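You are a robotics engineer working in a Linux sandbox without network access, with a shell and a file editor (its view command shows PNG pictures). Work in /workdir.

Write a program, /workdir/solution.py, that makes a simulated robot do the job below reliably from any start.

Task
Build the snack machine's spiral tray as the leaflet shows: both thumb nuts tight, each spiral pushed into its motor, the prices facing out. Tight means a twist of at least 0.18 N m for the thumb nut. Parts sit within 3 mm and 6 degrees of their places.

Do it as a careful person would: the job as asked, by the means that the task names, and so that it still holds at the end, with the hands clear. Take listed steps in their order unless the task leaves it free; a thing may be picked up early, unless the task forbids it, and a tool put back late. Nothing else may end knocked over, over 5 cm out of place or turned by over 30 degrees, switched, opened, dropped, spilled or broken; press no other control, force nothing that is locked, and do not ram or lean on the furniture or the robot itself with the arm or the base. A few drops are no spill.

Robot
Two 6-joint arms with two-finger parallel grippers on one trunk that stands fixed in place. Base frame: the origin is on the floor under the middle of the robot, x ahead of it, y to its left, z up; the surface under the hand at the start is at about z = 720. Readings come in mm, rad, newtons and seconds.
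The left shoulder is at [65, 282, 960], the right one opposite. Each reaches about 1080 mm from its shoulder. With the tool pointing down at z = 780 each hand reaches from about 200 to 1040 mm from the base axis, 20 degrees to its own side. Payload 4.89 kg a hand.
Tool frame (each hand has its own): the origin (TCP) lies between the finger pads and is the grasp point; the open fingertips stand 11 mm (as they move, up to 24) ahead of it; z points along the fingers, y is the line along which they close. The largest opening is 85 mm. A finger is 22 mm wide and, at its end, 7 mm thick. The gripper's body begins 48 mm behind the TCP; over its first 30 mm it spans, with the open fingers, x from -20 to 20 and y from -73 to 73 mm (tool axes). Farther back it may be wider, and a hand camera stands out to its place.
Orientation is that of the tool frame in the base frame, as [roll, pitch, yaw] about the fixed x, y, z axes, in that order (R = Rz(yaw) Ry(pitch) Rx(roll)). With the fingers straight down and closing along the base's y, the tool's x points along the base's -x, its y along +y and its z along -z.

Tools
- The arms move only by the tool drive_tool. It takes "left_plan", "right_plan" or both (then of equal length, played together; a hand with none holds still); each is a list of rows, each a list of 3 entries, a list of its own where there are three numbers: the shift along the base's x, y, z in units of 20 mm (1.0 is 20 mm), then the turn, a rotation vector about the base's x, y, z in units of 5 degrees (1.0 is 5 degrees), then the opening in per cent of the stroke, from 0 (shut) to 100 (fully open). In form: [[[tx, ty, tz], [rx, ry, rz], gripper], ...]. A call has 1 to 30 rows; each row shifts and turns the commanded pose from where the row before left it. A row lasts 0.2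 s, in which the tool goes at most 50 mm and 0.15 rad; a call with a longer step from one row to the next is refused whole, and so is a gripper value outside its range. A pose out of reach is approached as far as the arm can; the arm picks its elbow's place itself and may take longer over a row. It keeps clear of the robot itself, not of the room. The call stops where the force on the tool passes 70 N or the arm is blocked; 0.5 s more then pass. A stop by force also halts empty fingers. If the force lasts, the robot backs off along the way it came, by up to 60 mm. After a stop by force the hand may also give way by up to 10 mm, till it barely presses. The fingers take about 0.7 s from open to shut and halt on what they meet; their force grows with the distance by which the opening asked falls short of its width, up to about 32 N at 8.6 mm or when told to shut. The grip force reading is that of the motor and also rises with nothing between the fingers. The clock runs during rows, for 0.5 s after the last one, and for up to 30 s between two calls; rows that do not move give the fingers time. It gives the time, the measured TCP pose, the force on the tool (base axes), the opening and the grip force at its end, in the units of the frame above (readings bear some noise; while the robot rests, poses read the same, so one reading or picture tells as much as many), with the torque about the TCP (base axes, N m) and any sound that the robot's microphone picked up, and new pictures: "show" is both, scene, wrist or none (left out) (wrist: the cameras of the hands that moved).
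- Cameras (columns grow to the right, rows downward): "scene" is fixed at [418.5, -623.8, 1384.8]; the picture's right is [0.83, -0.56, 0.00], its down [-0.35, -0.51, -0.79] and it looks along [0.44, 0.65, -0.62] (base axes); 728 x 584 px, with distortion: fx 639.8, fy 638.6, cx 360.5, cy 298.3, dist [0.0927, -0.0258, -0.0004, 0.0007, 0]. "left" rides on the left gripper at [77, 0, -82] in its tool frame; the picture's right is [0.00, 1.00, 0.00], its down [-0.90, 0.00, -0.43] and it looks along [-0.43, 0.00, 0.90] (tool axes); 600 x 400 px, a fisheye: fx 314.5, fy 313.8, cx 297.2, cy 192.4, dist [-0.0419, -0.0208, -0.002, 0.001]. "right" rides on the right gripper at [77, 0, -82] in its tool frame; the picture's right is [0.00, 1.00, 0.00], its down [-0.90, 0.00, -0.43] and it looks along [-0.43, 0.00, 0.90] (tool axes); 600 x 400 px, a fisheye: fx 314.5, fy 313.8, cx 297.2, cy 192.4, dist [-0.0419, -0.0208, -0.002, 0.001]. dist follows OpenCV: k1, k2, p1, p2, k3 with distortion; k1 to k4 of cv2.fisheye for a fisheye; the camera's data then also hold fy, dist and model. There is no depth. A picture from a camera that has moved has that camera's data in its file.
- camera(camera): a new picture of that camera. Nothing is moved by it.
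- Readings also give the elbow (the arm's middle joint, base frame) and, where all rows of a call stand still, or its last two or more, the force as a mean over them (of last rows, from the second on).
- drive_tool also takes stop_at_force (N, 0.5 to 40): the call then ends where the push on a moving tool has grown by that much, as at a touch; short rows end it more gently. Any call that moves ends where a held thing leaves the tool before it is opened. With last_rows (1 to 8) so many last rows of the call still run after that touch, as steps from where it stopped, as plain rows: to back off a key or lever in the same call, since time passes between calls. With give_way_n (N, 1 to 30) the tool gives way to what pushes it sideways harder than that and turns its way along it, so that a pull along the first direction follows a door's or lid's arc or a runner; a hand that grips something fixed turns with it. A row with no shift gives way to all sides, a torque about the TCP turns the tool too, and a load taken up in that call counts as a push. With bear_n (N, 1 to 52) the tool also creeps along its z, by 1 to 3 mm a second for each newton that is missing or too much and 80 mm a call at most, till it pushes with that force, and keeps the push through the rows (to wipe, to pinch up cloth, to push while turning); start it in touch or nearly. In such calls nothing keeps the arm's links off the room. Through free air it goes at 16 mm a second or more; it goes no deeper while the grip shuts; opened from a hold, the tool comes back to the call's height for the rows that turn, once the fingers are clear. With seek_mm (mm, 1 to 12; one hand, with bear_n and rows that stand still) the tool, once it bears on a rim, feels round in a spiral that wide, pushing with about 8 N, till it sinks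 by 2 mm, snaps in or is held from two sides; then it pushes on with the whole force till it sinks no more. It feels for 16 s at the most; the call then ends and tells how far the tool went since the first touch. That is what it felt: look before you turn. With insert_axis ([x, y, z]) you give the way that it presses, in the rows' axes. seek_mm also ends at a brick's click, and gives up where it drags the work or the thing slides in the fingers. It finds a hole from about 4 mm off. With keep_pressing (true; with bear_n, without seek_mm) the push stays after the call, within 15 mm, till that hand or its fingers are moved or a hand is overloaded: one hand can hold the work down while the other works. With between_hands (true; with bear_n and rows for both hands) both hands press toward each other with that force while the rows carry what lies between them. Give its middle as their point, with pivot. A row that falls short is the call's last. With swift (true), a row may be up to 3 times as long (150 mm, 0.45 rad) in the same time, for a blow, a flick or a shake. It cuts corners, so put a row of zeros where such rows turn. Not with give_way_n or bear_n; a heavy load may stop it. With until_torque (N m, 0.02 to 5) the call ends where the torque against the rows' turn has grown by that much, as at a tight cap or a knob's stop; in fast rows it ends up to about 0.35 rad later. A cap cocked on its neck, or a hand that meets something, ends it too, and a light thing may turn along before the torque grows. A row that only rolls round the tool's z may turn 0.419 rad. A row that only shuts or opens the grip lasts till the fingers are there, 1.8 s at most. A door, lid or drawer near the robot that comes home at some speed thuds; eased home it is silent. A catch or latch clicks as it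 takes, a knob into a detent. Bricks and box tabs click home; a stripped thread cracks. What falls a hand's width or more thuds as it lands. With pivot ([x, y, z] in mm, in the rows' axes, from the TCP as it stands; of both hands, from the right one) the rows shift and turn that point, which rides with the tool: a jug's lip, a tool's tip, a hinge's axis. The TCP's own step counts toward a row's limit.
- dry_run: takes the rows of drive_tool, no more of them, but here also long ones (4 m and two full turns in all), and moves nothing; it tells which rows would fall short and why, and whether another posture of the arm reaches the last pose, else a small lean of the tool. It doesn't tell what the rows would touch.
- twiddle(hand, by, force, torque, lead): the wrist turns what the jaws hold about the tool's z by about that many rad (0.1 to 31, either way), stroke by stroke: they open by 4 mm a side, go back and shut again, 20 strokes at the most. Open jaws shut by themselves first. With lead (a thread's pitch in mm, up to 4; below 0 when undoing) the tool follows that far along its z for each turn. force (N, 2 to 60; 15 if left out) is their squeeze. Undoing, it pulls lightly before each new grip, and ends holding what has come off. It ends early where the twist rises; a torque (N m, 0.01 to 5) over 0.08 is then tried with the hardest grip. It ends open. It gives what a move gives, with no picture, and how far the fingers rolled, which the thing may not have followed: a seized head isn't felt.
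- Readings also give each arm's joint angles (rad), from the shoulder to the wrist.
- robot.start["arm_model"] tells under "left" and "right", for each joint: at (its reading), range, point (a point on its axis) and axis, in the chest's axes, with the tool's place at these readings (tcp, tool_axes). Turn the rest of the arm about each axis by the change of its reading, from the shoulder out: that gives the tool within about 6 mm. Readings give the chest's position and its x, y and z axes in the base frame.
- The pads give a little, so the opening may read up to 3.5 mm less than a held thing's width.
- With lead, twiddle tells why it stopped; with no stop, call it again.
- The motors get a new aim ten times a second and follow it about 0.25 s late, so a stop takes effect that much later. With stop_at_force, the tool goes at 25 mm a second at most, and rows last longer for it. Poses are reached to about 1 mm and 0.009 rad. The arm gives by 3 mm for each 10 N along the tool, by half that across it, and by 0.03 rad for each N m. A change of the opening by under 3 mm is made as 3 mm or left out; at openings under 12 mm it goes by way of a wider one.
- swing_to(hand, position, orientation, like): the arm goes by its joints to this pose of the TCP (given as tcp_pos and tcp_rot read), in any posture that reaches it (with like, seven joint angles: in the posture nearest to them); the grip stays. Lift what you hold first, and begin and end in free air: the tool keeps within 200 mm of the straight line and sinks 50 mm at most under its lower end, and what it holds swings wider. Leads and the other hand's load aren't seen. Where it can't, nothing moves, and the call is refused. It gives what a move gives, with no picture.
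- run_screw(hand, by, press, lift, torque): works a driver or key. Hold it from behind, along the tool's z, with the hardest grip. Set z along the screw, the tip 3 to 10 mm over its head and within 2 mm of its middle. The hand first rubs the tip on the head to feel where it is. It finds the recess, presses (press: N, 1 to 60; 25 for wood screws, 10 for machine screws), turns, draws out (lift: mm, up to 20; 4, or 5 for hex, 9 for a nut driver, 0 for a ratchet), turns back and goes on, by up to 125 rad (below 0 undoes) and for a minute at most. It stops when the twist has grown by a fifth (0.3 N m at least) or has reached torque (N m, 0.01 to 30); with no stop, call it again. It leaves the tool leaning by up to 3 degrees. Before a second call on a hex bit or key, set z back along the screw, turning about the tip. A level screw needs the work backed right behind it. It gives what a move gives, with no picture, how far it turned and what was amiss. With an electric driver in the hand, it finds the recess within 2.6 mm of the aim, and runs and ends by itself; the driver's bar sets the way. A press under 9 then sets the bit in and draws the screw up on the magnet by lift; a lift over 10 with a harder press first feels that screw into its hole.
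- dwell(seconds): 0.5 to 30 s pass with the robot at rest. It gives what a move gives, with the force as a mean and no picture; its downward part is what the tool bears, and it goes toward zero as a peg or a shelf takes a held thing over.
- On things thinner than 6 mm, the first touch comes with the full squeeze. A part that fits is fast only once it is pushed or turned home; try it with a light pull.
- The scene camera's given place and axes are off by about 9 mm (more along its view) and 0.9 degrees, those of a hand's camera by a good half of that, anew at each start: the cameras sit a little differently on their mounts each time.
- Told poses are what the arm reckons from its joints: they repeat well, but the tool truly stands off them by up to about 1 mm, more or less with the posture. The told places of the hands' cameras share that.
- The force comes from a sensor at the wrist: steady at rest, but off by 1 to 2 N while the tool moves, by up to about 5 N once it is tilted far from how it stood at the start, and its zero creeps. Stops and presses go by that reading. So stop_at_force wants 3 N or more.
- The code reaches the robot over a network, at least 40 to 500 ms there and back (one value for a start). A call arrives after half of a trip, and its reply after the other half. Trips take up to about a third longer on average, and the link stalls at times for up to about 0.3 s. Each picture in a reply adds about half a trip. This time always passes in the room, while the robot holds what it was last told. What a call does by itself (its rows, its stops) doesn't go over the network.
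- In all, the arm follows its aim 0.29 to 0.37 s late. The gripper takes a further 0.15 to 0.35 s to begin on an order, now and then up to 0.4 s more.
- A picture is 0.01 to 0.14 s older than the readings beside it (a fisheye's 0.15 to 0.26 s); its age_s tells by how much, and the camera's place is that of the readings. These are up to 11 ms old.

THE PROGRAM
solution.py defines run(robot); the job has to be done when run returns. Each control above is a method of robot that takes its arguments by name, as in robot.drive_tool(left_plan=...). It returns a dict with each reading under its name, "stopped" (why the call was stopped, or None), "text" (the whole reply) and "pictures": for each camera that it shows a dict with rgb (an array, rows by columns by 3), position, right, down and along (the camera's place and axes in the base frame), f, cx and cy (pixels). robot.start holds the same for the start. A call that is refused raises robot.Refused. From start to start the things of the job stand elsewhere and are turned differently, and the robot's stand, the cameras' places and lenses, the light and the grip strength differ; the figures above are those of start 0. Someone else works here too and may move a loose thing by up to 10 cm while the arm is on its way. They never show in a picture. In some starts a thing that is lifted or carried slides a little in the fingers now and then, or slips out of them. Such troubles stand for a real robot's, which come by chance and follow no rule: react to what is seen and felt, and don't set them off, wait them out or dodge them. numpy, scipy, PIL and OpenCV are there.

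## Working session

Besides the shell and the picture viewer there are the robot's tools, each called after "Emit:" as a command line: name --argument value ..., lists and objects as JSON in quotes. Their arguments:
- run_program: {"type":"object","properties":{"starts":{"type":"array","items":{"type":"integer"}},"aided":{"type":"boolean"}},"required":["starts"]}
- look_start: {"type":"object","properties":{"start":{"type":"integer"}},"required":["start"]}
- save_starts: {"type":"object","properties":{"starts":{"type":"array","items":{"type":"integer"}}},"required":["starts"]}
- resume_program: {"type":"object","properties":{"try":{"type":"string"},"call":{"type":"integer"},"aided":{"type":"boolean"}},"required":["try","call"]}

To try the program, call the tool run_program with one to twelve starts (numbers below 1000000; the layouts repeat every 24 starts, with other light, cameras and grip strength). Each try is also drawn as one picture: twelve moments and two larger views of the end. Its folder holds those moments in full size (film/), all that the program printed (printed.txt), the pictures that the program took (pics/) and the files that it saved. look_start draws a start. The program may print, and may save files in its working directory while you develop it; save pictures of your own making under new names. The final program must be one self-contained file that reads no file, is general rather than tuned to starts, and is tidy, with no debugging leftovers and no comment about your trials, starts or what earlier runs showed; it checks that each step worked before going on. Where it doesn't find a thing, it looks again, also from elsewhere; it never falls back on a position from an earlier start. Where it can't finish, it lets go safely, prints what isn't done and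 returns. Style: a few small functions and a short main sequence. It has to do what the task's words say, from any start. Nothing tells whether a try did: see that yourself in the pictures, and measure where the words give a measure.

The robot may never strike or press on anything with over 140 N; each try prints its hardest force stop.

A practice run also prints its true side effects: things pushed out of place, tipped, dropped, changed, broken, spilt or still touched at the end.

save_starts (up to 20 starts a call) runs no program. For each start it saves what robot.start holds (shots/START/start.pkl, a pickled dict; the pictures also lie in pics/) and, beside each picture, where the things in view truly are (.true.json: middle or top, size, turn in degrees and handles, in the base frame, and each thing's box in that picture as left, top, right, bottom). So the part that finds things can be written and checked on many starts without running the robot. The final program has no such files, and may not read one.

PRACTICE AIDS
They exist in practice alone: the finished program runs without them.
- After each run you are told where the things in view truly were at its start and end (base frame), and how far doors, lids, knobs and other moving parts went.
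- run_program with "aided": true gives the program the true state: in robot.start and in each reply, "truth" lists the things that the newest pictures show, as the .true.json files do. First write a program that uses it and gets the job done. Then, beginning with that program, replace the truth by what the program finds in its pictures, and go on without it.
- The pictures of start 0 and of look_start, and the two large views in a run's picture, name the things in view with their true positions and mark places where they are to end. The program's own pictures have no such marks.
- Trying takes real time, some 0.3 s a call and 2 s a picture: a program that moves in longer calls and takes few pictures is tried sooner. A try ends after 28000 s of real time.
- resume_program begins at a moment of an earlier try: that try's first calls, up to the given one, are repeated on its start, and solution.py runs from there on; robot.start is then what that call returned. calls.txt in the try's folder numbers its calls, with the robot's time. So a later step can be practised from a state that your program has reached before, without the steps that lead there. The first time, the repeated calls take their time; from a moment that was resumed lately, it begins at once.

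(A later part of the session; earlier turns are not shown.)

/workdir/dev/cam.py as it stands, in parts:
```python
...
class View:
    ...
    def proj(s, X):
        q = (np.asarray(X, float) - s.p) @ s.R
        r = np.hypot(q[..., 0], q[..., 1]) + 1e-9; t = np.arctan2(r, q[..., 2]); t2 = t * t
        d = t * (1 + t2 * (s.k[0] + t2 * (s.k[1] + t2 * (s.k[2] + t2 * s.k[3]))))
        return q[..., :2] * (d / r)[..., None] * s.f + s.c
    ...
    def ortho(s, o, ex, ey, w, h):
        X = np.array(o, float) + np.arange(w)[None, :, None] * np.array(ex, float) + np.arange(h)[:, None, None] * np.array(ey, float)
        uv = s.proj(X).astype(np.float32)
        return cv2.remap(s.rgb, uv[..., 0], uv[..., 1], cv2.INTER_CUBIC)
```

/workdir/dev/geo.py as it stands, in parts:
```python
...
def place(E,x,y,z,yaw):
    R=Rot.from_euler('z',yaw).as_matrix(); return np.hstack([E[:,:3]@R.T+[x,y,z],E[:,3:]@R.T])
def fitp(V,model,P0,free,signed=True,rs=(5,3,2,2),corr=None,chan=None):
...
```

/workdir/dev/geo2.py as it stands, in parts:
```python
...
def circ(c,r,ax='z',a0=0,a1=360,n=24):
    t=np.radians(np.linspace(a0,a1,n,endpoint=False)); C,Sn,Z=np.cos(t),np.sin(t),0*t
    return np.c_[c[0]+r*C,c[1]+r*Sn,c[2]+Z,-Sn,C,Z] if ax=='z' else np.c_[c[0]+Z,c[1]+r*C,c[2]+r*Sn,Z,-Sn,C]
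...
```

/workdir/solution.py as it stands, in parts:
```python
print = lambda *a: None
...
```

```bash
cd /workdir
cat > dev/look1.py <<'E'
import sys,glob; sys.path.insert(0,'dev')
from cam import *
rows=[]
for n in (2,10,16,19):
    S=pickle.load(open(f'runs/007_start{n}/snaps.pkl','rb'))
    R=[s for s in S if s['side']=='right' and s['name']=='survey']; L=[s for s in S if s['side']=='left' and s['name']=='survey']
    rows.append(np.hstack([s['pic']['rgb'][::-1,::-1,::-1] for s in (R[0],R[3],L[4])]))
    for g in (R,L): print(n,[tuple(np.median(s['pic']['rgb'][30:240,100:500].reshape(-1,3),0).astype(int).tolist()) for s in g])
cv2.imwrite('pics/a.png',np.vstack(rows))
E
python3 dev/look1.py
```

```text
2 [(124, 126, 115), (157, 160, 145), (131, 134, 121), (121, 122, 116), (141, 143, 130)]
2 [(146, 148, 133), (113, 125, 127), (137, 135, 120), (135, 134, 117), (125, 121, 111), (129, 130, 114)]
10 [(169, 149, 122), (187, 166, 134), (167, 147, 118), (177, 155, 126), (202, 177, 142)]
10 [(176, 162, 138), (148, 148, 139), (172, 148, 128), (173, 148, 119), (183, 160, 141), (165, 152, 124)]
16 [(154, 147, 129), (177, 170, 148), (170, 164, 142), (158, 152, 131), (169, 163, 141)]
16 [(172, 168, 149), (126, 132, 133), (163, 156, 138), (158, 140, 122), (133, 131, 120), (150, 143, 125)]
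19 [(134, 125, 105), (144, 135, 112), (153, 143, 119), (138, 128, 106), (154, 145, 120)]
19 [(156, 148, 123), (107, 108, 105), (145, 133, 110), (156, 135, 111), (123, 109, 95), (139, 125, 102)]
```

View /workdir/pics/a.png

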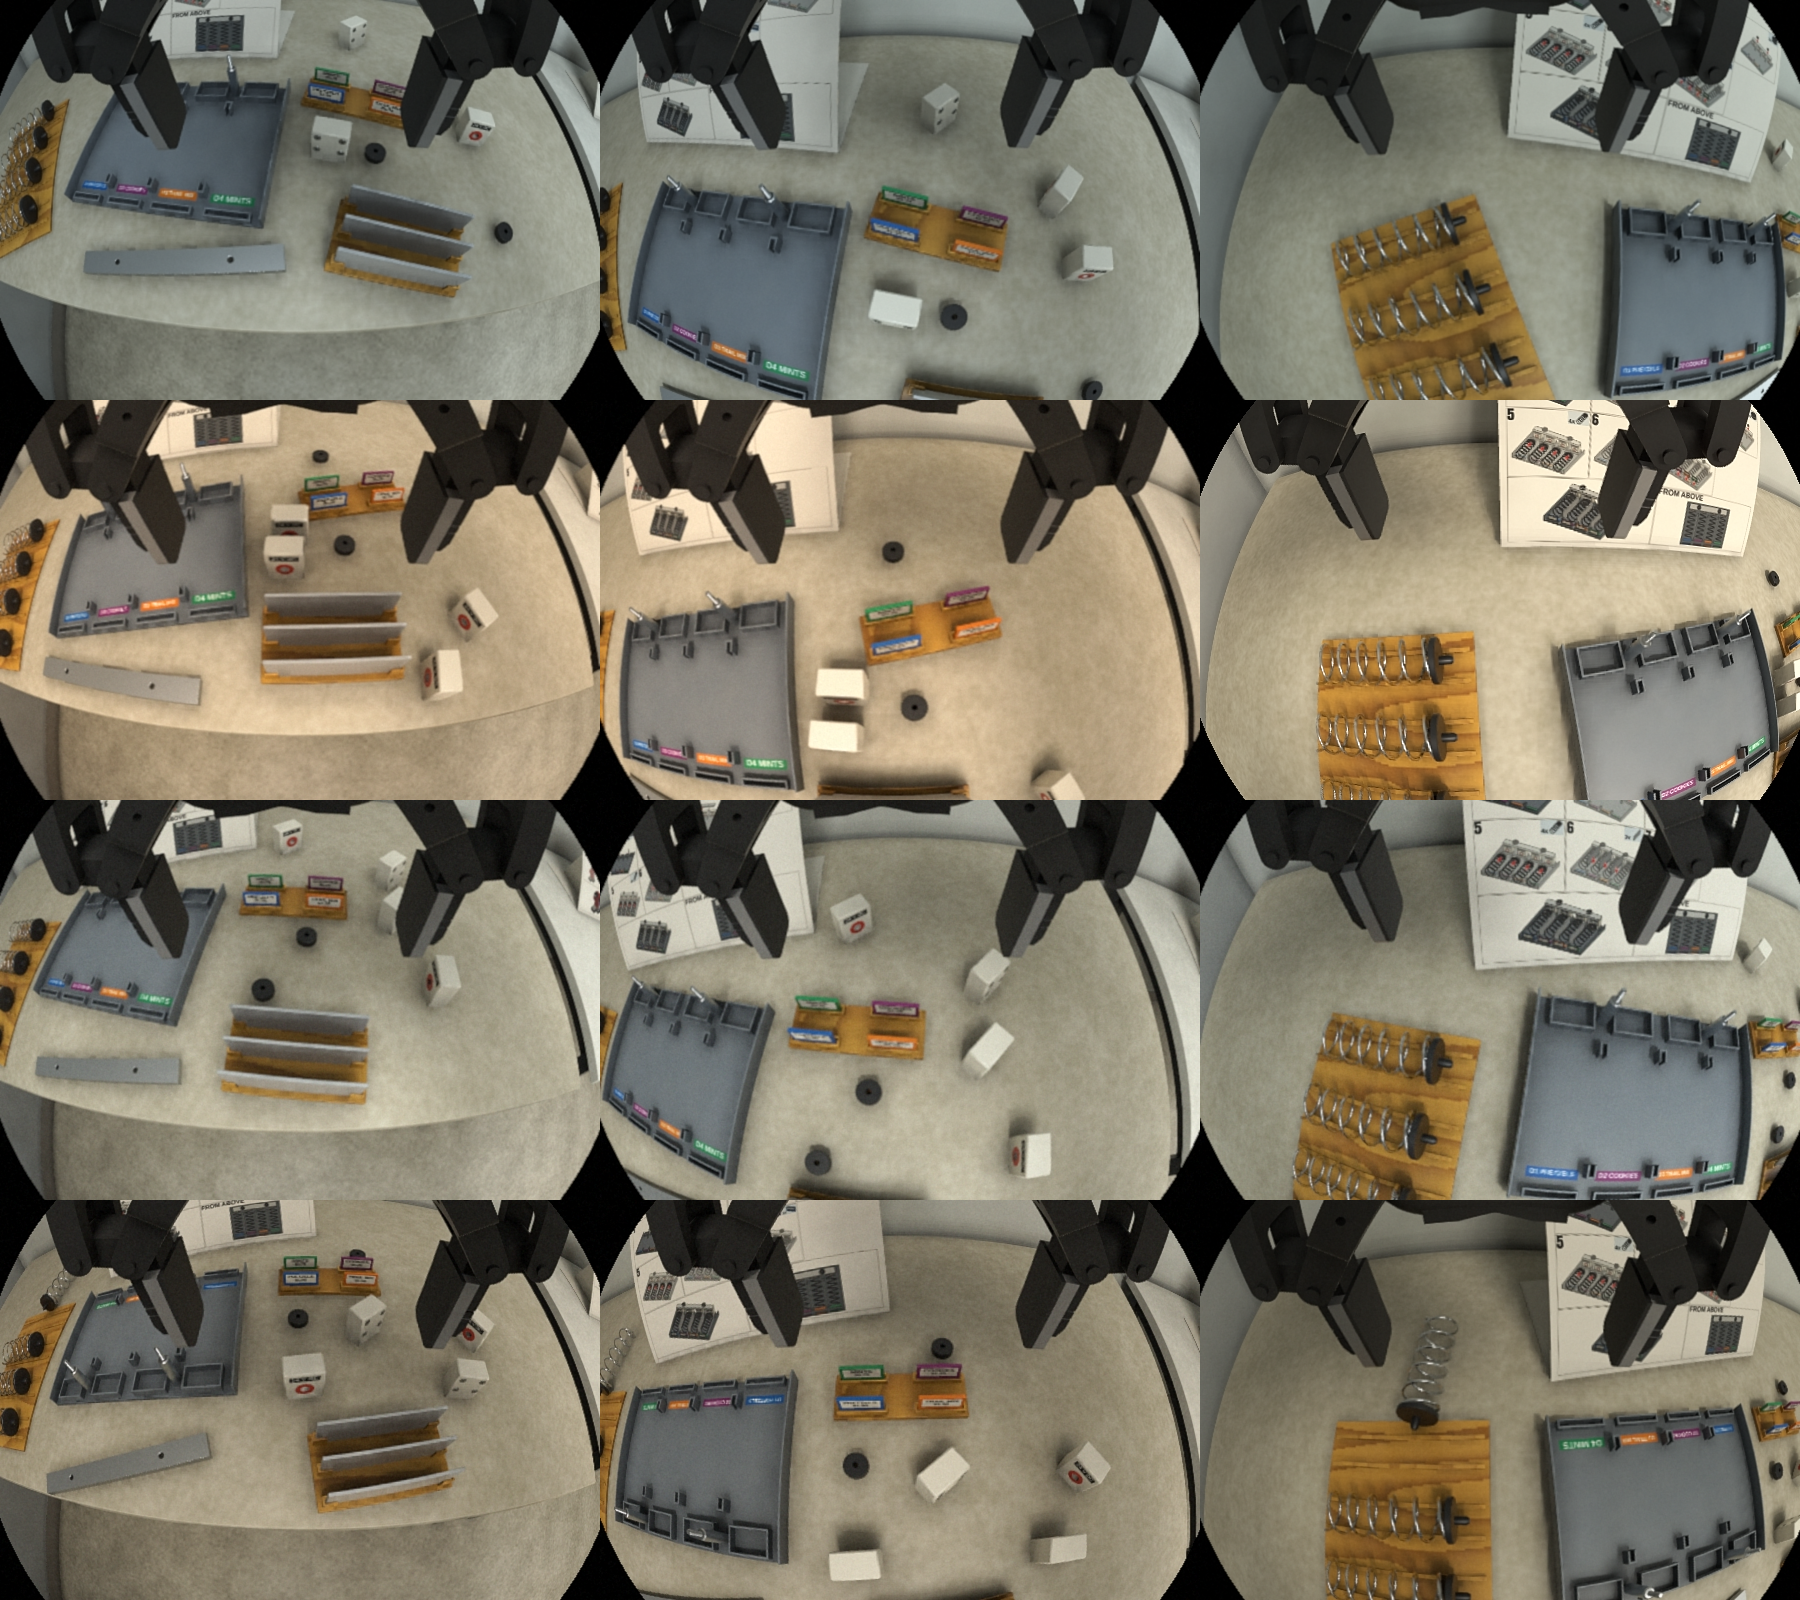

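```bash
cd /workdir; cat > dev/geo3.py <<'E'
import sys; sys.path.insert(0,'dev')
import io,contextlib
with contextlib.redirect_stdout(io.StringIO()):
    from geo2 import *
def face(v,c,yaw,w,h,k=8,step=5,up=(0,0,1)):
    a=np.radians(yaw); ey=np.array([-np.sin(a),np.cos(a),0]); up=np.array(up,float)
    im=v.ortho(np.array(c)+ey*w/2+up*(h-4),-ey/k,-up/k,int(w*k),int(h*k)).copy()
    for y in range(-int(w/2)//step*step,int(w/2),step): cv2.line(im,(int((w/2-y)*k),0),(int((w/2-y)*k),8 if y%(2*step) else 16),(255,0,255))
    for z in range(0,h,step): cv2.line(im,(0,int((h-4-z)*k)),(8 if z%(2*step) else 16,int((h-4-z)*k)),(255,0,255))
    cv2.line(im,(int(w/2*k),0),(int(w/2*k),30),(255,255,0))
    return im[:,:,::-1]
d=lambda a:np.array([np.cos(np.radians(a)),np.sin(np.radians(a)),0])
a=[face(VR[9],np.array([880.29,-303.03,720])-14*d(54),54,60,64,7),face(VR[6],np.array([600,-230,720])+14*d(203),23,60,64,7),face(VR[17],np.array([843,-102,720])-2.5*d(4),4,70,64,7),face(VR[16],np.array([843,-102,720])+2.5*d(4),184,70,64,7)]
top=lambda v,c,yaw,w,h,k,z:face(v,np.array([c[0],c[1],720+z])-d(yaw)*(h/2-4),yaw,w,h,k,10,d(yaw))
b=[top(VR[14],(866,-146),4,180,112,4,8),top(VR[18],(744,-148),15,180,112,4,8)]
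b=np.hstack(b); b=np.pad(b,((0,0),(0,1820-b.shape[1]),(0,0)))
cv2.imwrite('pics/a.png',np.vstack([np.hstack(a),b]))
S3=pickle.load(open('runs/003_start0/snaps.pkl','rb')); W=[View(dict(pic=r['pictures']['left']),cl) for n,r in S3[:5]]
def tri(obs):
    return least_squares(lambda X:np.concatenate([W[i].proj(X)-np.array(u)/1.6 for i,u in obs]),[1000,100,750.]).x.round(0)
print('leaflet BL',tri([(1,(527,115)),(2,(1677-960,133)),(3,(540,853-640)),(4,(1727-960,866-640))]),'BR',tri([(1,(68,150)),(2,(1137-960,116)),(3,(17,866-640)),(4,(1079-960,842-640))]),'TL',W[1].ray(np.array([517,551])/1.6),W[1].p, 'TR',W[1].ray(np.array([46,470])/1.6))
N,_=fitp(VR[11:13],lambda p:place(circ((0,0,p['z']),p['r'],n=40)*[1,1,1,-1,-1,-1],p['x'],p['y'],720,0),dict(x=772,y=-283,z=14,r=14),list('xyzr'),chan=lambda a:-a.mean(2),rs=(6,3,2,2))
N,_=fitp(VR[11:14],lambda p:place(circ((0,0,p['z']),p['r'],n=20)*[1,1,1,-1,-1,-1],p['x'],p['y'],720,0),dict(N,r=3),list('xyzr'),signed=False,rs=(3,2,2))
E
python3 dev/geo3.py
```

```text
leaflet BL [990. 290. 723.] BR [ 965. -130.  726.] TL [ 0.98866371  0.07440692 -0.13041352] [ 797.63100158  255.47418152 1029.82835005] TR [ 0.62607241 -0.77483757 -0.08752185]
{'x': 768.89, 'y': -282.63, 'z': 24.88, 'r': 13.22} None 4 0.0
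{'x': 768.42, 'y': -284.02, 'z': 26.93, 'r': 2.76} None 30 0.18
```

View /workdir/pics/a.png

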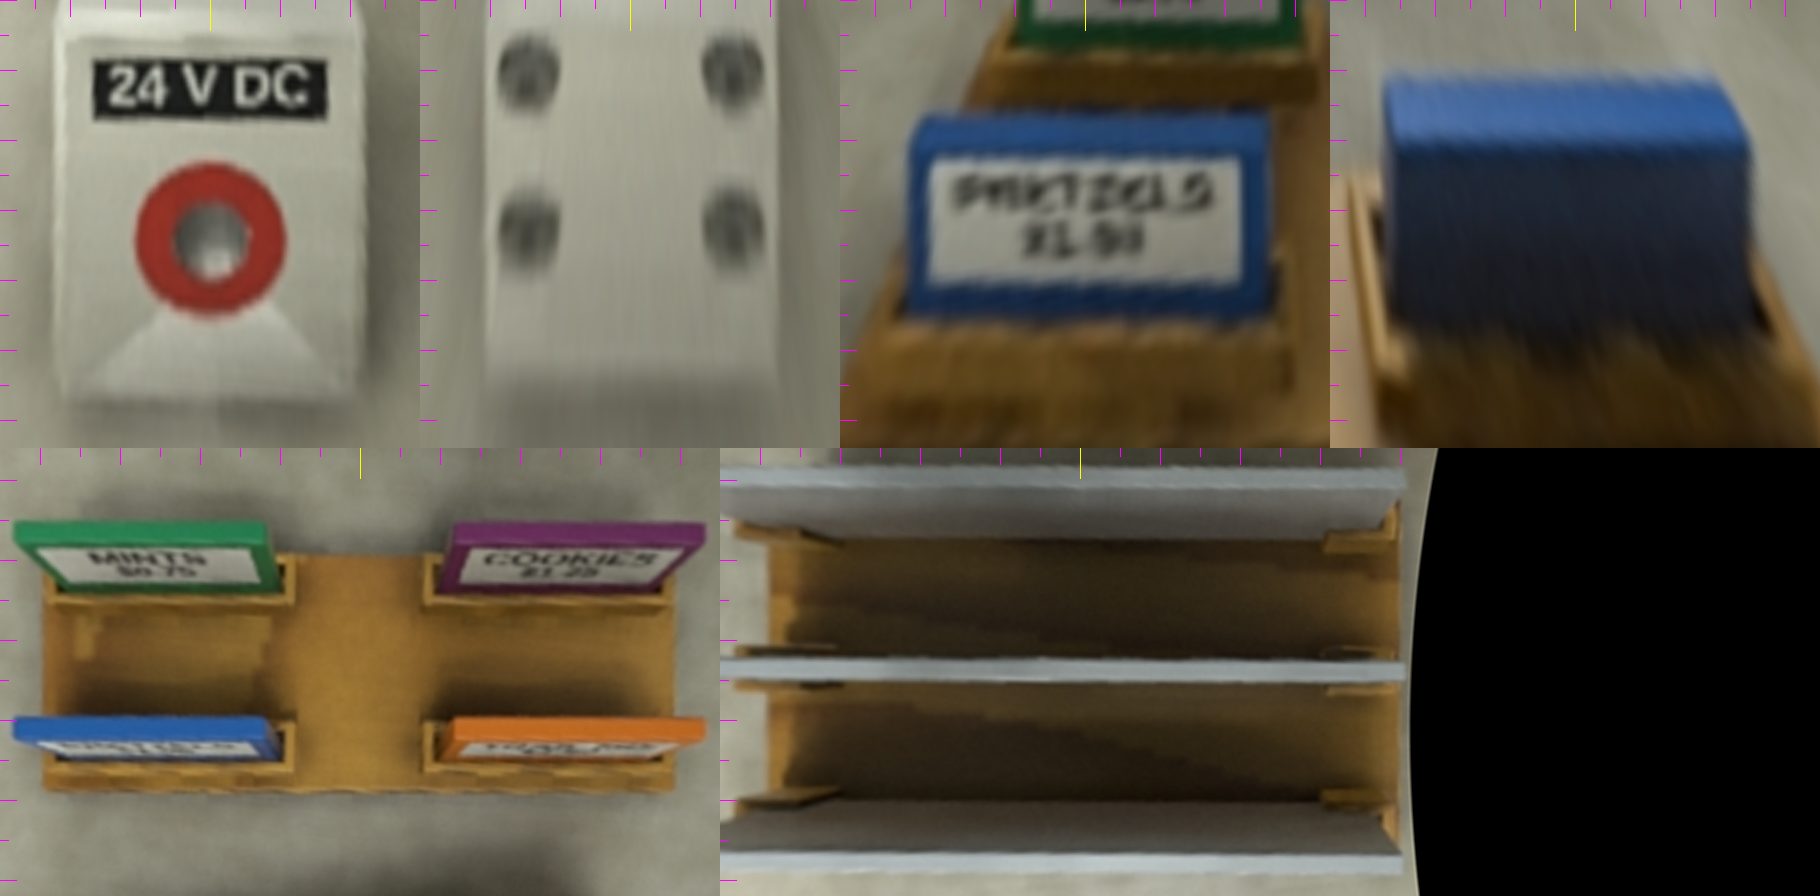

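```bash
cd /workdir; ls; ls dev; cat dev/lib0.py; cat dev/cam.py
```

```text
dev
pics
runs
shots
solution.py
start0
ba.py
cam.py
corr0.npy
corr1.npy
corr2.npy
geo.py
geo2.py
geo3.py
lib0.py
look1.py
o1.py
import numpy as np, cv2, pickle
from scipy.spatial.transform import Rotation as Rot

def down(yaw, pitch=0.0, roll=0.0):
    return (Rot.from_euler('z', yaw) * Rot.from_euler('y', -pitch) * Rot.from_euler('x', roll)).as_matrix() @ np.diag([-1., 1, -1])

def reach(side, p, R):
    s = 1 if side == 'left' else -1
    W = np.array(p, float) - 242 * R[:, 2] - [60, 420 * s, 960]
    h = np.arctan2(W[1], W[0]) + s * np.arcsin(134 / np.hypot(W[0], W[1]))
    n, f = np.array([-np.sin(h), np.cos(h), 0]), np.array([np.cos(h), np.sin(h), 0])
    a = np.cross(R[:, 2], n); a /= np.linalg.norm(a)
    E = W - 100 * a
    return np.hypot(E @ f, E[2]), np.arctan2(np.cross(a, -R[:, 0]) @ -R[:, 2], a @ -R[:, 0])

def orient(side, p, z, q):
    s = 1 if side == 'left' else -1
    z = z / np.linalg.norm(z)
    W = np.array(p, float) - 242 * z - [60, 420 * s, 960]
    h = np.arctan2(W[1], W[0]) + s * np.arcsin(134 / np.hypot(W[0], W[1]))
    a = np.cross(z, [-np.sin(h), np.cos(h), 0]); a /= np.linalg.norm(a)
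    x = -Rot.from_rotvec(-z * q).apply(a)
    return np.array([x, np.cross(z, x), z]).T

class Arm:
    def __init__(s, robot, side):
        s.robot, s.side, s.grip = robot, side, 100
        s.take(robot.start)
        s.cp, s.cR = s.p.copy(), s.R.copy()
    def take(s, r):
        s.r = r
        s.p = np.array(r[s.side + '_tcp_pos'], float)
        s.R = Rot.from_euler('xyz', r[s.side + '_tcp_rot']).as_matrix()
        s.F = np.array(r[s.side + '_contact_force']); s.M = np.array(r[s.side + '_moment']); s.gap = r[s.side + '_finger_gap']
    def go(s, p, R=None, step=45, rest=0, **kw):
        R = s.cR if R is None else R
        d = np.array(p, float) - s.cp
        q0, q1 = reach(s.side, s.cp, s.cR)[1], reach(s.side, p, R)[1]
        w = np.linalg.norm(Rot.from_matrix(R @ s.cR.T).as_rotvec())
        if abs(q1 - q0) > 1: w = abs(q1 - q0) + 0.8
        n = max(1, int(np.ceil(np.linalg.norm(d) / step)), int(np.ceil(w / 0.13)))
        Rs = [orient(s.side, s.cp + d * t, s.cR[:, 2] * (1 - t) + R[:, 2] * t, q0 + (q1 - q0) * t) for t in np.linspace(0, 1, n + 1)]
        rows = [[list(d / n / 20), list(Rot.from_matrix(b @ a.T).as_rotvec(degrees=True) / 5), s.grip] for a, b in zip(Rs, Rs[1:])] + [[[0, 0, 0], [0, 0, 0], s.grip]] * rest
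        while rows:
            r = s.robot.drive_tool(**{s.side + '_plan': rows[:30]}, **kw)
            rows = rows[30:]
            if r['stopped']: break
        s.take(r)
        s.cp, s.cR = (np.array(p, float), R) if not r['stopped'] else (s.p.copy(), s.R.copy())
        print(s.side, np.round(p, 1), '->', s.p, 'rot err', np.round(np.degrees(Rot.from_matrix(s.R @ R.T).as_rotvec()), 2), 'F', s.F, 'M', s.M, 'gap', s.gap, r['stopped'], r['time_s'], extra(r))
        return r
    def jaws(s, mm):
        s.grip = float(np.clip(mm / 0.85, 0, 100))
        return s.go(s.cp)
    def wait(s, t=0.5):
        s.take(s.robot.dwell(seconds=t)); print('   dwell', s.p, s.F, s.M, s.gap)
SNAPS = []
def snap(a, name):
    r = a.robot.camera(camera=a.side)
    SNAPS.append(dict(name=name, side=a.side, p=a.p, R=a.R, gap=a.gap, pic=r['pictures'][a.side], truth=r.get('truth')))
    pickle.dump(SNAPS, open('snaps.pkl', 'wb'))
def view(a, target, yaw, dist, name, pitch=0.0, roll=0.0):
    R = down(yaw, pitch, roll)
    p = np.array(target, float) - R @ ([77, 0, -82] + dist * np.array([-0.33, 0, 0.944]))
    D, q = reach(a.side, p, R)
    if D > 808 or abs(q) > 3: print('skip', name, p, D, q); return
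    a.go([a.cp[0], a.cp[1], max(a.cp[2], 880)]) if a.cp[2] < 870 else None
    if p[2] < 870: a.go([p[0], p[1], 880], R)
    a.go(p, R, rest=3); print('   reach', round(D), round(q, 2), a.r[a.side + '_joint angles']); snap(a, name)

def extra(r):
    return [l for l in r['text'].split('\n') if not l.startswith(('left_', 'right_', 'chest', 'time_s'))]
def tr(x, y, yaw):
    R = Rot.from_euler('z', yaw, degrees=True).as_matrix()
    return lambda a, b, c: np.array([x, y, 720.]) + R @ [a, b, c]
import numpy as np, cv2, pickle
from scipy.spatial.transform import Rotation as Rot
from scipy.optimize import least_squares
class View:
    def __init__(s, snap, corr=np.zeros(6)):
        p = snap['pic']; s.snap = snap
        s.rgb = p['rgb']; s.f = np.array([p['f'], p['fy']]); s.c = np.array([p['cx'], p['cy']]); s.k = np.array(p['dist'])
        s.R0 = np.array([p['right'], p['down'], p['along']]).T; s.p0 = np.array(p['position'], float)
        u, _, vt = np.linalg.svd(s.R0); s.R0 = u @ vt
        s.set(corr)
    def set(s, corr):
        s.p = s.p0 + s.R0 @ corr[:3]; s.R = s.R0 @ Rot.from_rotvec(np.asarray(corr[3:6]) / 200).as_matrix()
    def proj(s, X):
        q = (np.asarray(X, float) - s.p) @ s.R
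        r = np.hypot(q[..., 0], q[..., 1]) + 1e-9; t = np.arctan2(r, q[..., 2]); t2 = t * t
        d = t * (1 + t2 * (s.k[0] + t2 * (s.k[1] + t2 * (s.k[2] + t2 * s.k[3]))))
        return q[..., :2] * (d / r)[..., None] * s.f + s.c
    def ray(s, uv):
        m = (np.asarray(uv, float) - s.c) / s.f; d = np.linalg.norm(m, axis=-1) + 1e-9; t = d.copy()
        for _ in range(12):
            t2 = t * t; t = d / (1 + t2 * (s.k[0] + t2 * (s.k[1] + t2 * (s.k[2] + t2 * s.k[3]))))
        return np.concatenate([m * (np.sin(t) / d)[..., None], np.cos(t)[..., None]], -1) @ s.R.T
    def at(s, uv, z):
        r = s.ray(uv); return s.p + r * ((z - s.p[2]) / r[..., 2])[..., None]
    def ortho(s, o, ex, ey, w, h):
        X = np.array(o, float) + np.arange(w)[None, :, None] * np.array(ex, float) + np.arange(h)[:, None, None] * np.array(ey, float)
        uv = s.proj(X).astype(np.float32)
        return cv2.remap(s.rgb, uv[..., 0], uv[..., 1], cv2.INTER_CUBIC)
```

```bash
cd /workdir; cat dev/geo.py; cat solution.py | tail -50; ls runs; ls runs/007_start1; cat shots/0/pics/*scene*.true.json | head -c 3500
```

```text
import sys; sys.path.insert(0,'dev')
from cam import *
from scipy.ndimage import map_coordinates
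S=pickle.load(open('runs/004_start0/snaps.pkl','rb')); c=np.load('dev/corr0.npy')
def seg(a,b,n):
    a,b=np.array(a,float),np.array(b,float); t=(np.arange(n)+1)/(n+1)
    return np.hstack([a+t[:,None]*(b-a),np.tile((b-a)/np.linalg.norm(b-a),(n,1))])
def rect(x,y,z,w,h,n=(5,8),sg=1):
    P=[(x-w/2,y-h/2,z),(x+w/2,y-h/2,z),(x+w/2,y+h/2,z),(x-w/2,y+h/2,z)]
    if sg<0: P=[P[0],P[3],P[2],P[1]]; n=n[::-1]
    return np.vstack([seg(P[i],P[(i+1)%4],n[i%2]) for i in range(4)])
def place(E,x,y,z,yaw):
    R=Rot.from_euler('z',yaw).as_matrix(); return np.hstack([E[:,:3]@R.T+[x,y,z],E[:,3:]@R.T])
def fitp(V,model,P0,free,signed=True,rs=(5,3,2,2),corr=None,chan=None):
    P=dict(P0); cc=np.array(corr) if corr is not None else None
    for r in rs:
        E=model(P); obs=[]
        for v in V:
            uv=v.proj(E[:,:3]); t=v.proj(E[:,:3]+E[:,3:])-uv; t/=np.linalg.norm(t,axis=1)[:,None]; n=np.c_[t[:,1],-t[:,0]]
            s=np.arange(-r,r+.01,.25); g=cv2.GaussianBlur(v.rgb.astype(np.float32).mean(2) if chan is None else chan(v.rgb.astype(np.float32)),(0,0),.5)
            f=lambda o:map_coordinates(g,(uv[:,None]+(s+o)[None,:,None]*n[:,None])[...,::-1].transpose(2,0,1),order=3)
            d=f(.5)-f(-.5); d=d if signed else abs(d); k=d.argmax(1); ok=(k>0)&(k<len(s)-1)&(d.max(1)>3)&(uv[:,0]>60)&(uv[:,0]<540)&(uv[:,1]>5)&((uv[:,1]<240)|((abs(uv[:,0]-297)<90)&(uv[:,1]<390)))
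            obs.append((ok,uv+s[k][:,None]*n,n))
        def res(x):
            Q=dict(P); Q.update(zip(free,x)); E=model(Q)
            if cc is not None:
                for v in V: v.set(x[len(free):])
            return np.concatenate([((v.proj(E[ok,:3])-q[ok])*n[ok]).sum(1) for v,(ok,q,n) in zip(V,obs)])
        o=least_squares(res,[P[k] for k in free]+([] if cc is None else list(cc)),loss='cauchy',f_scale=.5); res(o.x)
        P.update(zip(free,o.x)); cc=o.x[len(free):] if cc is not None else None
    print({k:round(float(P[k]),2) for k in free},None if cc is None else cc.round(2),len(o.fun),np.median(abs(o.fun)).round(2))
    return P,cc
def tray(P):
    E=[]
    for i in range(4):
        y=(i-1.5)*P['pitch']
        E+=[rect(P['px'],y,P['pz'],P['pw'],P['ph']),rect(P['px'],y,P['pz'],P['piw'],P['pih'],sg=-1),rect(P['sx'],y,P['sz'],P['sw'],P['sh'],(2,10)),rect(P['sx'],y,P['sz'],P['siw'],P['sih'],(1,10),sg=-1)]
    for i in range(3):
        y=(i-1)*P['pitch']
        for x in (P['c1'],P['c2']):
            E+=[seg((x-5,y-P['co']/2,P['cz']),(x+5,y-P['co']/2,P['cz']),3),seg((x+5,y+P['co']/2,P['cz']),(x-5,y+P['co']/2,P['cz']),3),seg((x+4,y-P['ci']/2,P['cz']),(x-4,y-P['ci']/2,P['cz']),3),seg((x-4,y+P['ci']/2,P['cz']),(x+4,y+P['ci']/2,P['cz']),3)]
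        E+=[seg((P['e1'],y-3,P['cz']),(P['e1'],y+3,P['cz']),2),seg((P['e2'],y+3,P['cz']),(P['e2'],y-3,P['cz']),2),seg((P['i1'],y+2,P['cz']),(P['i1'],y-2,P['cz']),2),seg((P['i2'],y-2,P['cz']),(P['i2'],y+2,P['cz']),2)]
    return place(np.vstack(E),P['x'],P['y'],720,np.radians(P['yaw']))
if __name__=='__main__':
    V=[View(s,c) for s in S[:20]]
    P=dict(x=815,y=137,yaw=1,pitch=75.5,px=95,pz=19,pw=34,ph=53,piw=29.5,pih=48,sx=-107.5,sz=16,sw=11,sh=58,siw=6.5,sih=53.5,c1=56,c2=-80,co=10,ci=5.5,cz=23,e1=64,e2=-88,i1=62,i2=-86)
    P,_=fitp(V,tray,P,['x','y','yaw','pitch','pz','sz','sx','cz'])
    P,cc=fitp(V,tray,P,[k for k in P if k not in('px','c1','c2')],corr=c,rs=(2,2,2))
    np.save('dev/corr1.npy',cc)
    import o1
    o1.V=[View(s,cc) for s in S]; o1.O=np.array([P['x'],P['y'],720]); a=np.radians(P['yaw']); o1.ex=np.array([np.cos(a),np.sin(a),0]); o1.ey=np.array([-np.sin(a),np.cos(a),0])
    for v in V:
        print(np.round([fitp([v],tray,P,['x','y','yaw'],rs=(2,2))[0][k] for k in('x','y','yaw')],2)) if 0 else fitp([v],tray,P,['x','y','yaw'],rs=(2,2))
        s.cp, s.cR = (np.array(p, float), R) if not r['stopped'] else (s.p.copy(), s.R.copy())
        print(s.side, np.round(p, 1), '->', s.p, 'rot err', np.round(np.degrees(Rot.from_matrix(s.R @ R.T).as_rotvec()), 2), 'F', s.F, 'M', s.M, 'gap', s.gap, r['stopped'], r['time_s'], extra(r))
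        return r
    def jaws(s, mm):
        s.grip = float(np.clip(mm / 0.85, 0, 100))
        return s.go(s.cp)
    def wait(s, t=0.5):
        s.take(s.robot.dwell(seconds=t)); print('   dwell', s.p, s.F, s.M, s.gap)
SNAPS = []
def snap(a, name):
    r = a.robot.camera(camera=a.side)
    SNAPS.append(dict(name=name, side=a.side, p=a.p, R=a.R, gap=a.gap, pic=r['pictures'][a.side], truth=r.get('truth')))
    pickle.dump(SNAPS, open('snaps.pkl', 'wb'))
def view(a, target, yaw, dist, name, pitch=0.0, roll=0.0):
    R = down(yaw, pitch, roll)
    p = np.array(target, float) - R @ ([77, 0, -82] + dist * np.array([-0.33, 0, 0.944]))
    D, q = reach(a.side, p, R)
    if D > 808 or abs(q) > 3: print('skip', name, p, D, q); return
    a.go([a.cp[0], a.cp[1], max(a.cp[2], 880)]) if a.cp[2] < 870 else None
    if p[2] < 870: a.go([p[0], p[1], 880], R)
    a.go(p, R, rest=3); print('   reach', round(D), round(q, 2), a.r[a.side + '_joint angles']); snap(a, name)

def extra(r):
    return [l for l in r['text'].split('\n') if not l.startswith(('left_', 'right_', 'chest', 'time_s'))]
def tr(x, y, yaw):
    R = Rot.from_euler('z', yaw, degrees=True).as_matrix()
    return lambda a, b, c: np.array([x, y, 720.]) + R @ [a, b, c]

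def over(a, X, yaw, h, name, back=0):
    R = down(yaw)
    s = 1 if a.side == 'left' else -1
    p = np.array([X[0] - back * np.cos(yaw), X[1] - back * np.sin(yaw), 720 + h])
    while reach(a.side, p, R)[0] > 790:
        p[:2] += (np.array([60, 420 * s]) - p[:2]) * 0.01
    a.go(p, R, rest=2); snap(a, name)

def run(robot):
    L, R = Arm(robot, 'left'), Arm(robot, 'right')
    t = [t for t in robot.start['truth'] if t['name'] == 'spiral tray'][0]
    T = np.array(t['centre'])
    R.go([450, -480, 1000], down(0))
    over(L, [640, 200], 0, 280, 'survey'); over(L, [780, 170], 0, 280, 'survey')
    for yaw, d in [(0, (0, 0)), (1.6, (-40, 40)), (-1.6, (-40, -40)), (2.5, (-60, 0))]:
        over(L, T[:2] + d, yaw, 180, 'tray')
    over(L, [640, 400], 0, 260, 'survey'); over(L, [720, 560], 0, 260, 'survey'); over(L, [880, 400], 0, 260, 'survey'); over(L, [900, 560], 0, 260, 'survey')
    L.go([450, 520, 1000], down(0))
    for yaw, d in [(0, (-60, -100)), (1.6, (-100, -20)), (-1.6, (-100, -140)), (3.1, (-140, -80))]:
        over(R, T[:2] + d, yaw, 180, 'tray')
    for X in [(640, -60), (640, -300), (760, -180), (880, -90), (900, -330)]:
        over(R, X, 0, 260, 'survey')
003_start0
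004_start0
005_start0
006_start0
007_start1
007_start10
007_start11
007_start13
007_start14
007_start16
007_start19
007_start2
007_start22
007_start3
007_start4
007_start9
calls.txt
film
film.png
pics
printed.txt
snaps.pkl
solution.py
{"time_s": 0.0, "things": [{"name": "spiral tray", "centre": [815.0, 136.0, 763.0], "size": [312.0, 231.0, 86.0], "yaw": -89.0, "tilt": 0, "foot_top_z": [720.0, 806.0], "box": [204, 214, 411, 376]}, {"name": "spiral motor", "centre": [745.0, -340.0, 748.0], "size": [46.0, 28.0, 56.0], "yaw": 26.0, "tilt": 0, "foot_top_z": [720.0, 776.0], "box": [434, 479, 477, 550]}, {"name": "spiral motor", "centre": [600.0, -231.0, 748.0], "size": [46.0, 28.0, 56.0], "yaw": 113.0, "tilt": 0, "foot_top_z": [720.0, 776.0], "box": [268, 474, 317, 538]}, {"name": "spiral motor", "centre": [880.0, -304.0, 748.0], "size": [46.0, 28.0, 56.0], "yaw": -36.0, "tilt": 0, "foot_top_z": [720.0, 776.0], "box": [496, 416, 545, 462]}, {"name": "spiral motor", "centre": [999.0, -281.0, 748.0], "size": [46.0, 28.0, 56.0], "yaw": -140.0, "tilt": 0, "foot_top_z": [720.0, 776.0], "box": [556, 363, 587, 418]}, {"name": "clamp bar", "centre": [604.0, 184.0, 726.0], "size": [270.0, 30.0, 12.0], "yaw": -72.0, "tilt": 0, "foot_top_z": [720.0, 732.0], "box": [105, 283, 234, 368]}, {"name": "wire spiral", "centre": [627.0, 492.0, 750.0], "size": [51.0, 167.0, 50.0], "yaw": 173.0, "tilt": 0, "foot_top_z": [725.0, 776.0], "box": [92, 193, 127, 249]}, {"name": "wire spiral", "centre": [706.0, 483.0, 750.0], "size": [51.0, 167.0, 50.0], "yaw": 173.0, "tilt": 0, "foot_top_z": [725.0, 776.0]}, {"name": "wire spiral", "centre": [786.0, 474.0, 750.0], "size": [51.0, 167.0, 50.0], "yaw": 173.0, "tilt": 0, "foot_top_z": [725.0, 776.0], "box": [176, 176, 223, 228]}, {"name": "wire spiral", "centre":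 [865.0, 465.0, 750.0], "size": [51.0, 167.0, 50.0], "yaw": 173.0, "tilt": 0, "foot_top_z": [725.0, 776.0], "box": [214, 167, 262, 218]}, {"name": "lane divider", "centre": [710.0, -158.0, 754.0], "size": [4.0, 144.0, 52.0], "yaw": 15.0, "tilt": 0, "foot_top_z": [728.0, 780.0], "box": [300, 377, 386, 457]}, {"name": "lane divider", "centre": [744.0, -149.0, 754.0], "size": [4.0, 144.0, 52.0], "yaw": 15.0, "tilt": 0, "foot_top_z": [728.0, 780.0], "box": [318, 364, 404, 440]}, {"name": "lane divider", "centre": [778.0, -141.0, 754.0], "size": [4.0, 144.0, 52.0], "yaw": 15.0, "tilt": 0, "foot_top_z": [728.0, 780.0], "box": [336, 351, 421, 424]}, {"name": "blue price tag", "centre": [843.0, -103.0, 744.0], "size": [52.0, 5.0, 32.0], "yaw": -86.0, "tilt": 0, "foot_top_z": [728.0, 760.0], "box": [386, 342, 412, 375]}, {"name": "purple price tag", "centre": [889.0, -191.0, 744.0], "size": [52.0, 5.0, 32.0], "yaw": -86.0, "tilt": 0, "foot_top_z": [728.0, 760.0], "box": [449, 365, 479, 400]}, {"name": "orange price tag", "centre": [849.0, -193.0, 744.0], "size": [52.0, 5.0, 32.0], "yaw": -86.0, "tilt": 0, "foot_top_z": [728.0, 760.0], "box": [428, 377, 458, 414]}]}
```

View /workdir/start0/pics/000_scene.png

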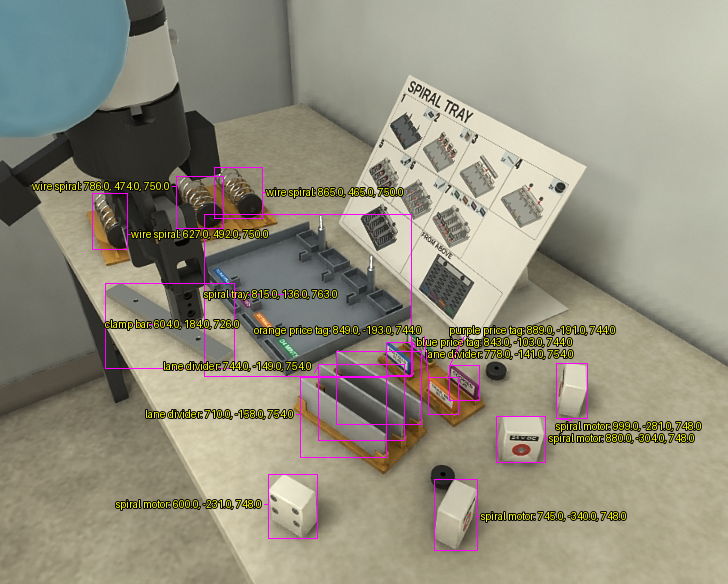

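```bash
cd /workdir; cat > dev/sheet.py <<'E'
import sys, pickle, numpy as np, cv2
def sheet(ims, cols, path, scale=1.0):
    h, w = ims[0].shape[:2]
    ims = list(ims) + [np.zeros_like(ims[0])] * (-len(ims) % cols)
    im = np.vstack([np.hstack(ims[i:i + cols]) for i in range(0, len(ims), cols)])
    if scale != 1: im = cv2.resize(im, None, fx=scale, fy=scale, interpolation=cv2.INTER_AREA if scale < 1 else cv2.INTER_CUBIC)
    cv2.imwrite(path, im[..., ::-1])
if __name__ == '__main__':
    S = pickle.load(open(sys.argv[1] + '/snaps.pkl', 'rb'))
    idx = [int(i) for i in sys.argv[2].split(',')]
    sheet([S[i]['pic']['rgb'] for i in idx], int(sys.argv[3]), '/tmp/s.png', float(sys.argv[4]) if len(sys.argv) > 4 else 1)
    print(len(S), S[0]['pic'].keys())
E
python dev/sheet.py runs/007_start4 0,2,7,9,14,15,16,17,18 3
```

```text
19 dict_keys(['position', 'right', 'down', 'along', 'f', 'cx', 'cy', 'fy', 'dist', 'model', 'age_s', 'rgb'])
```

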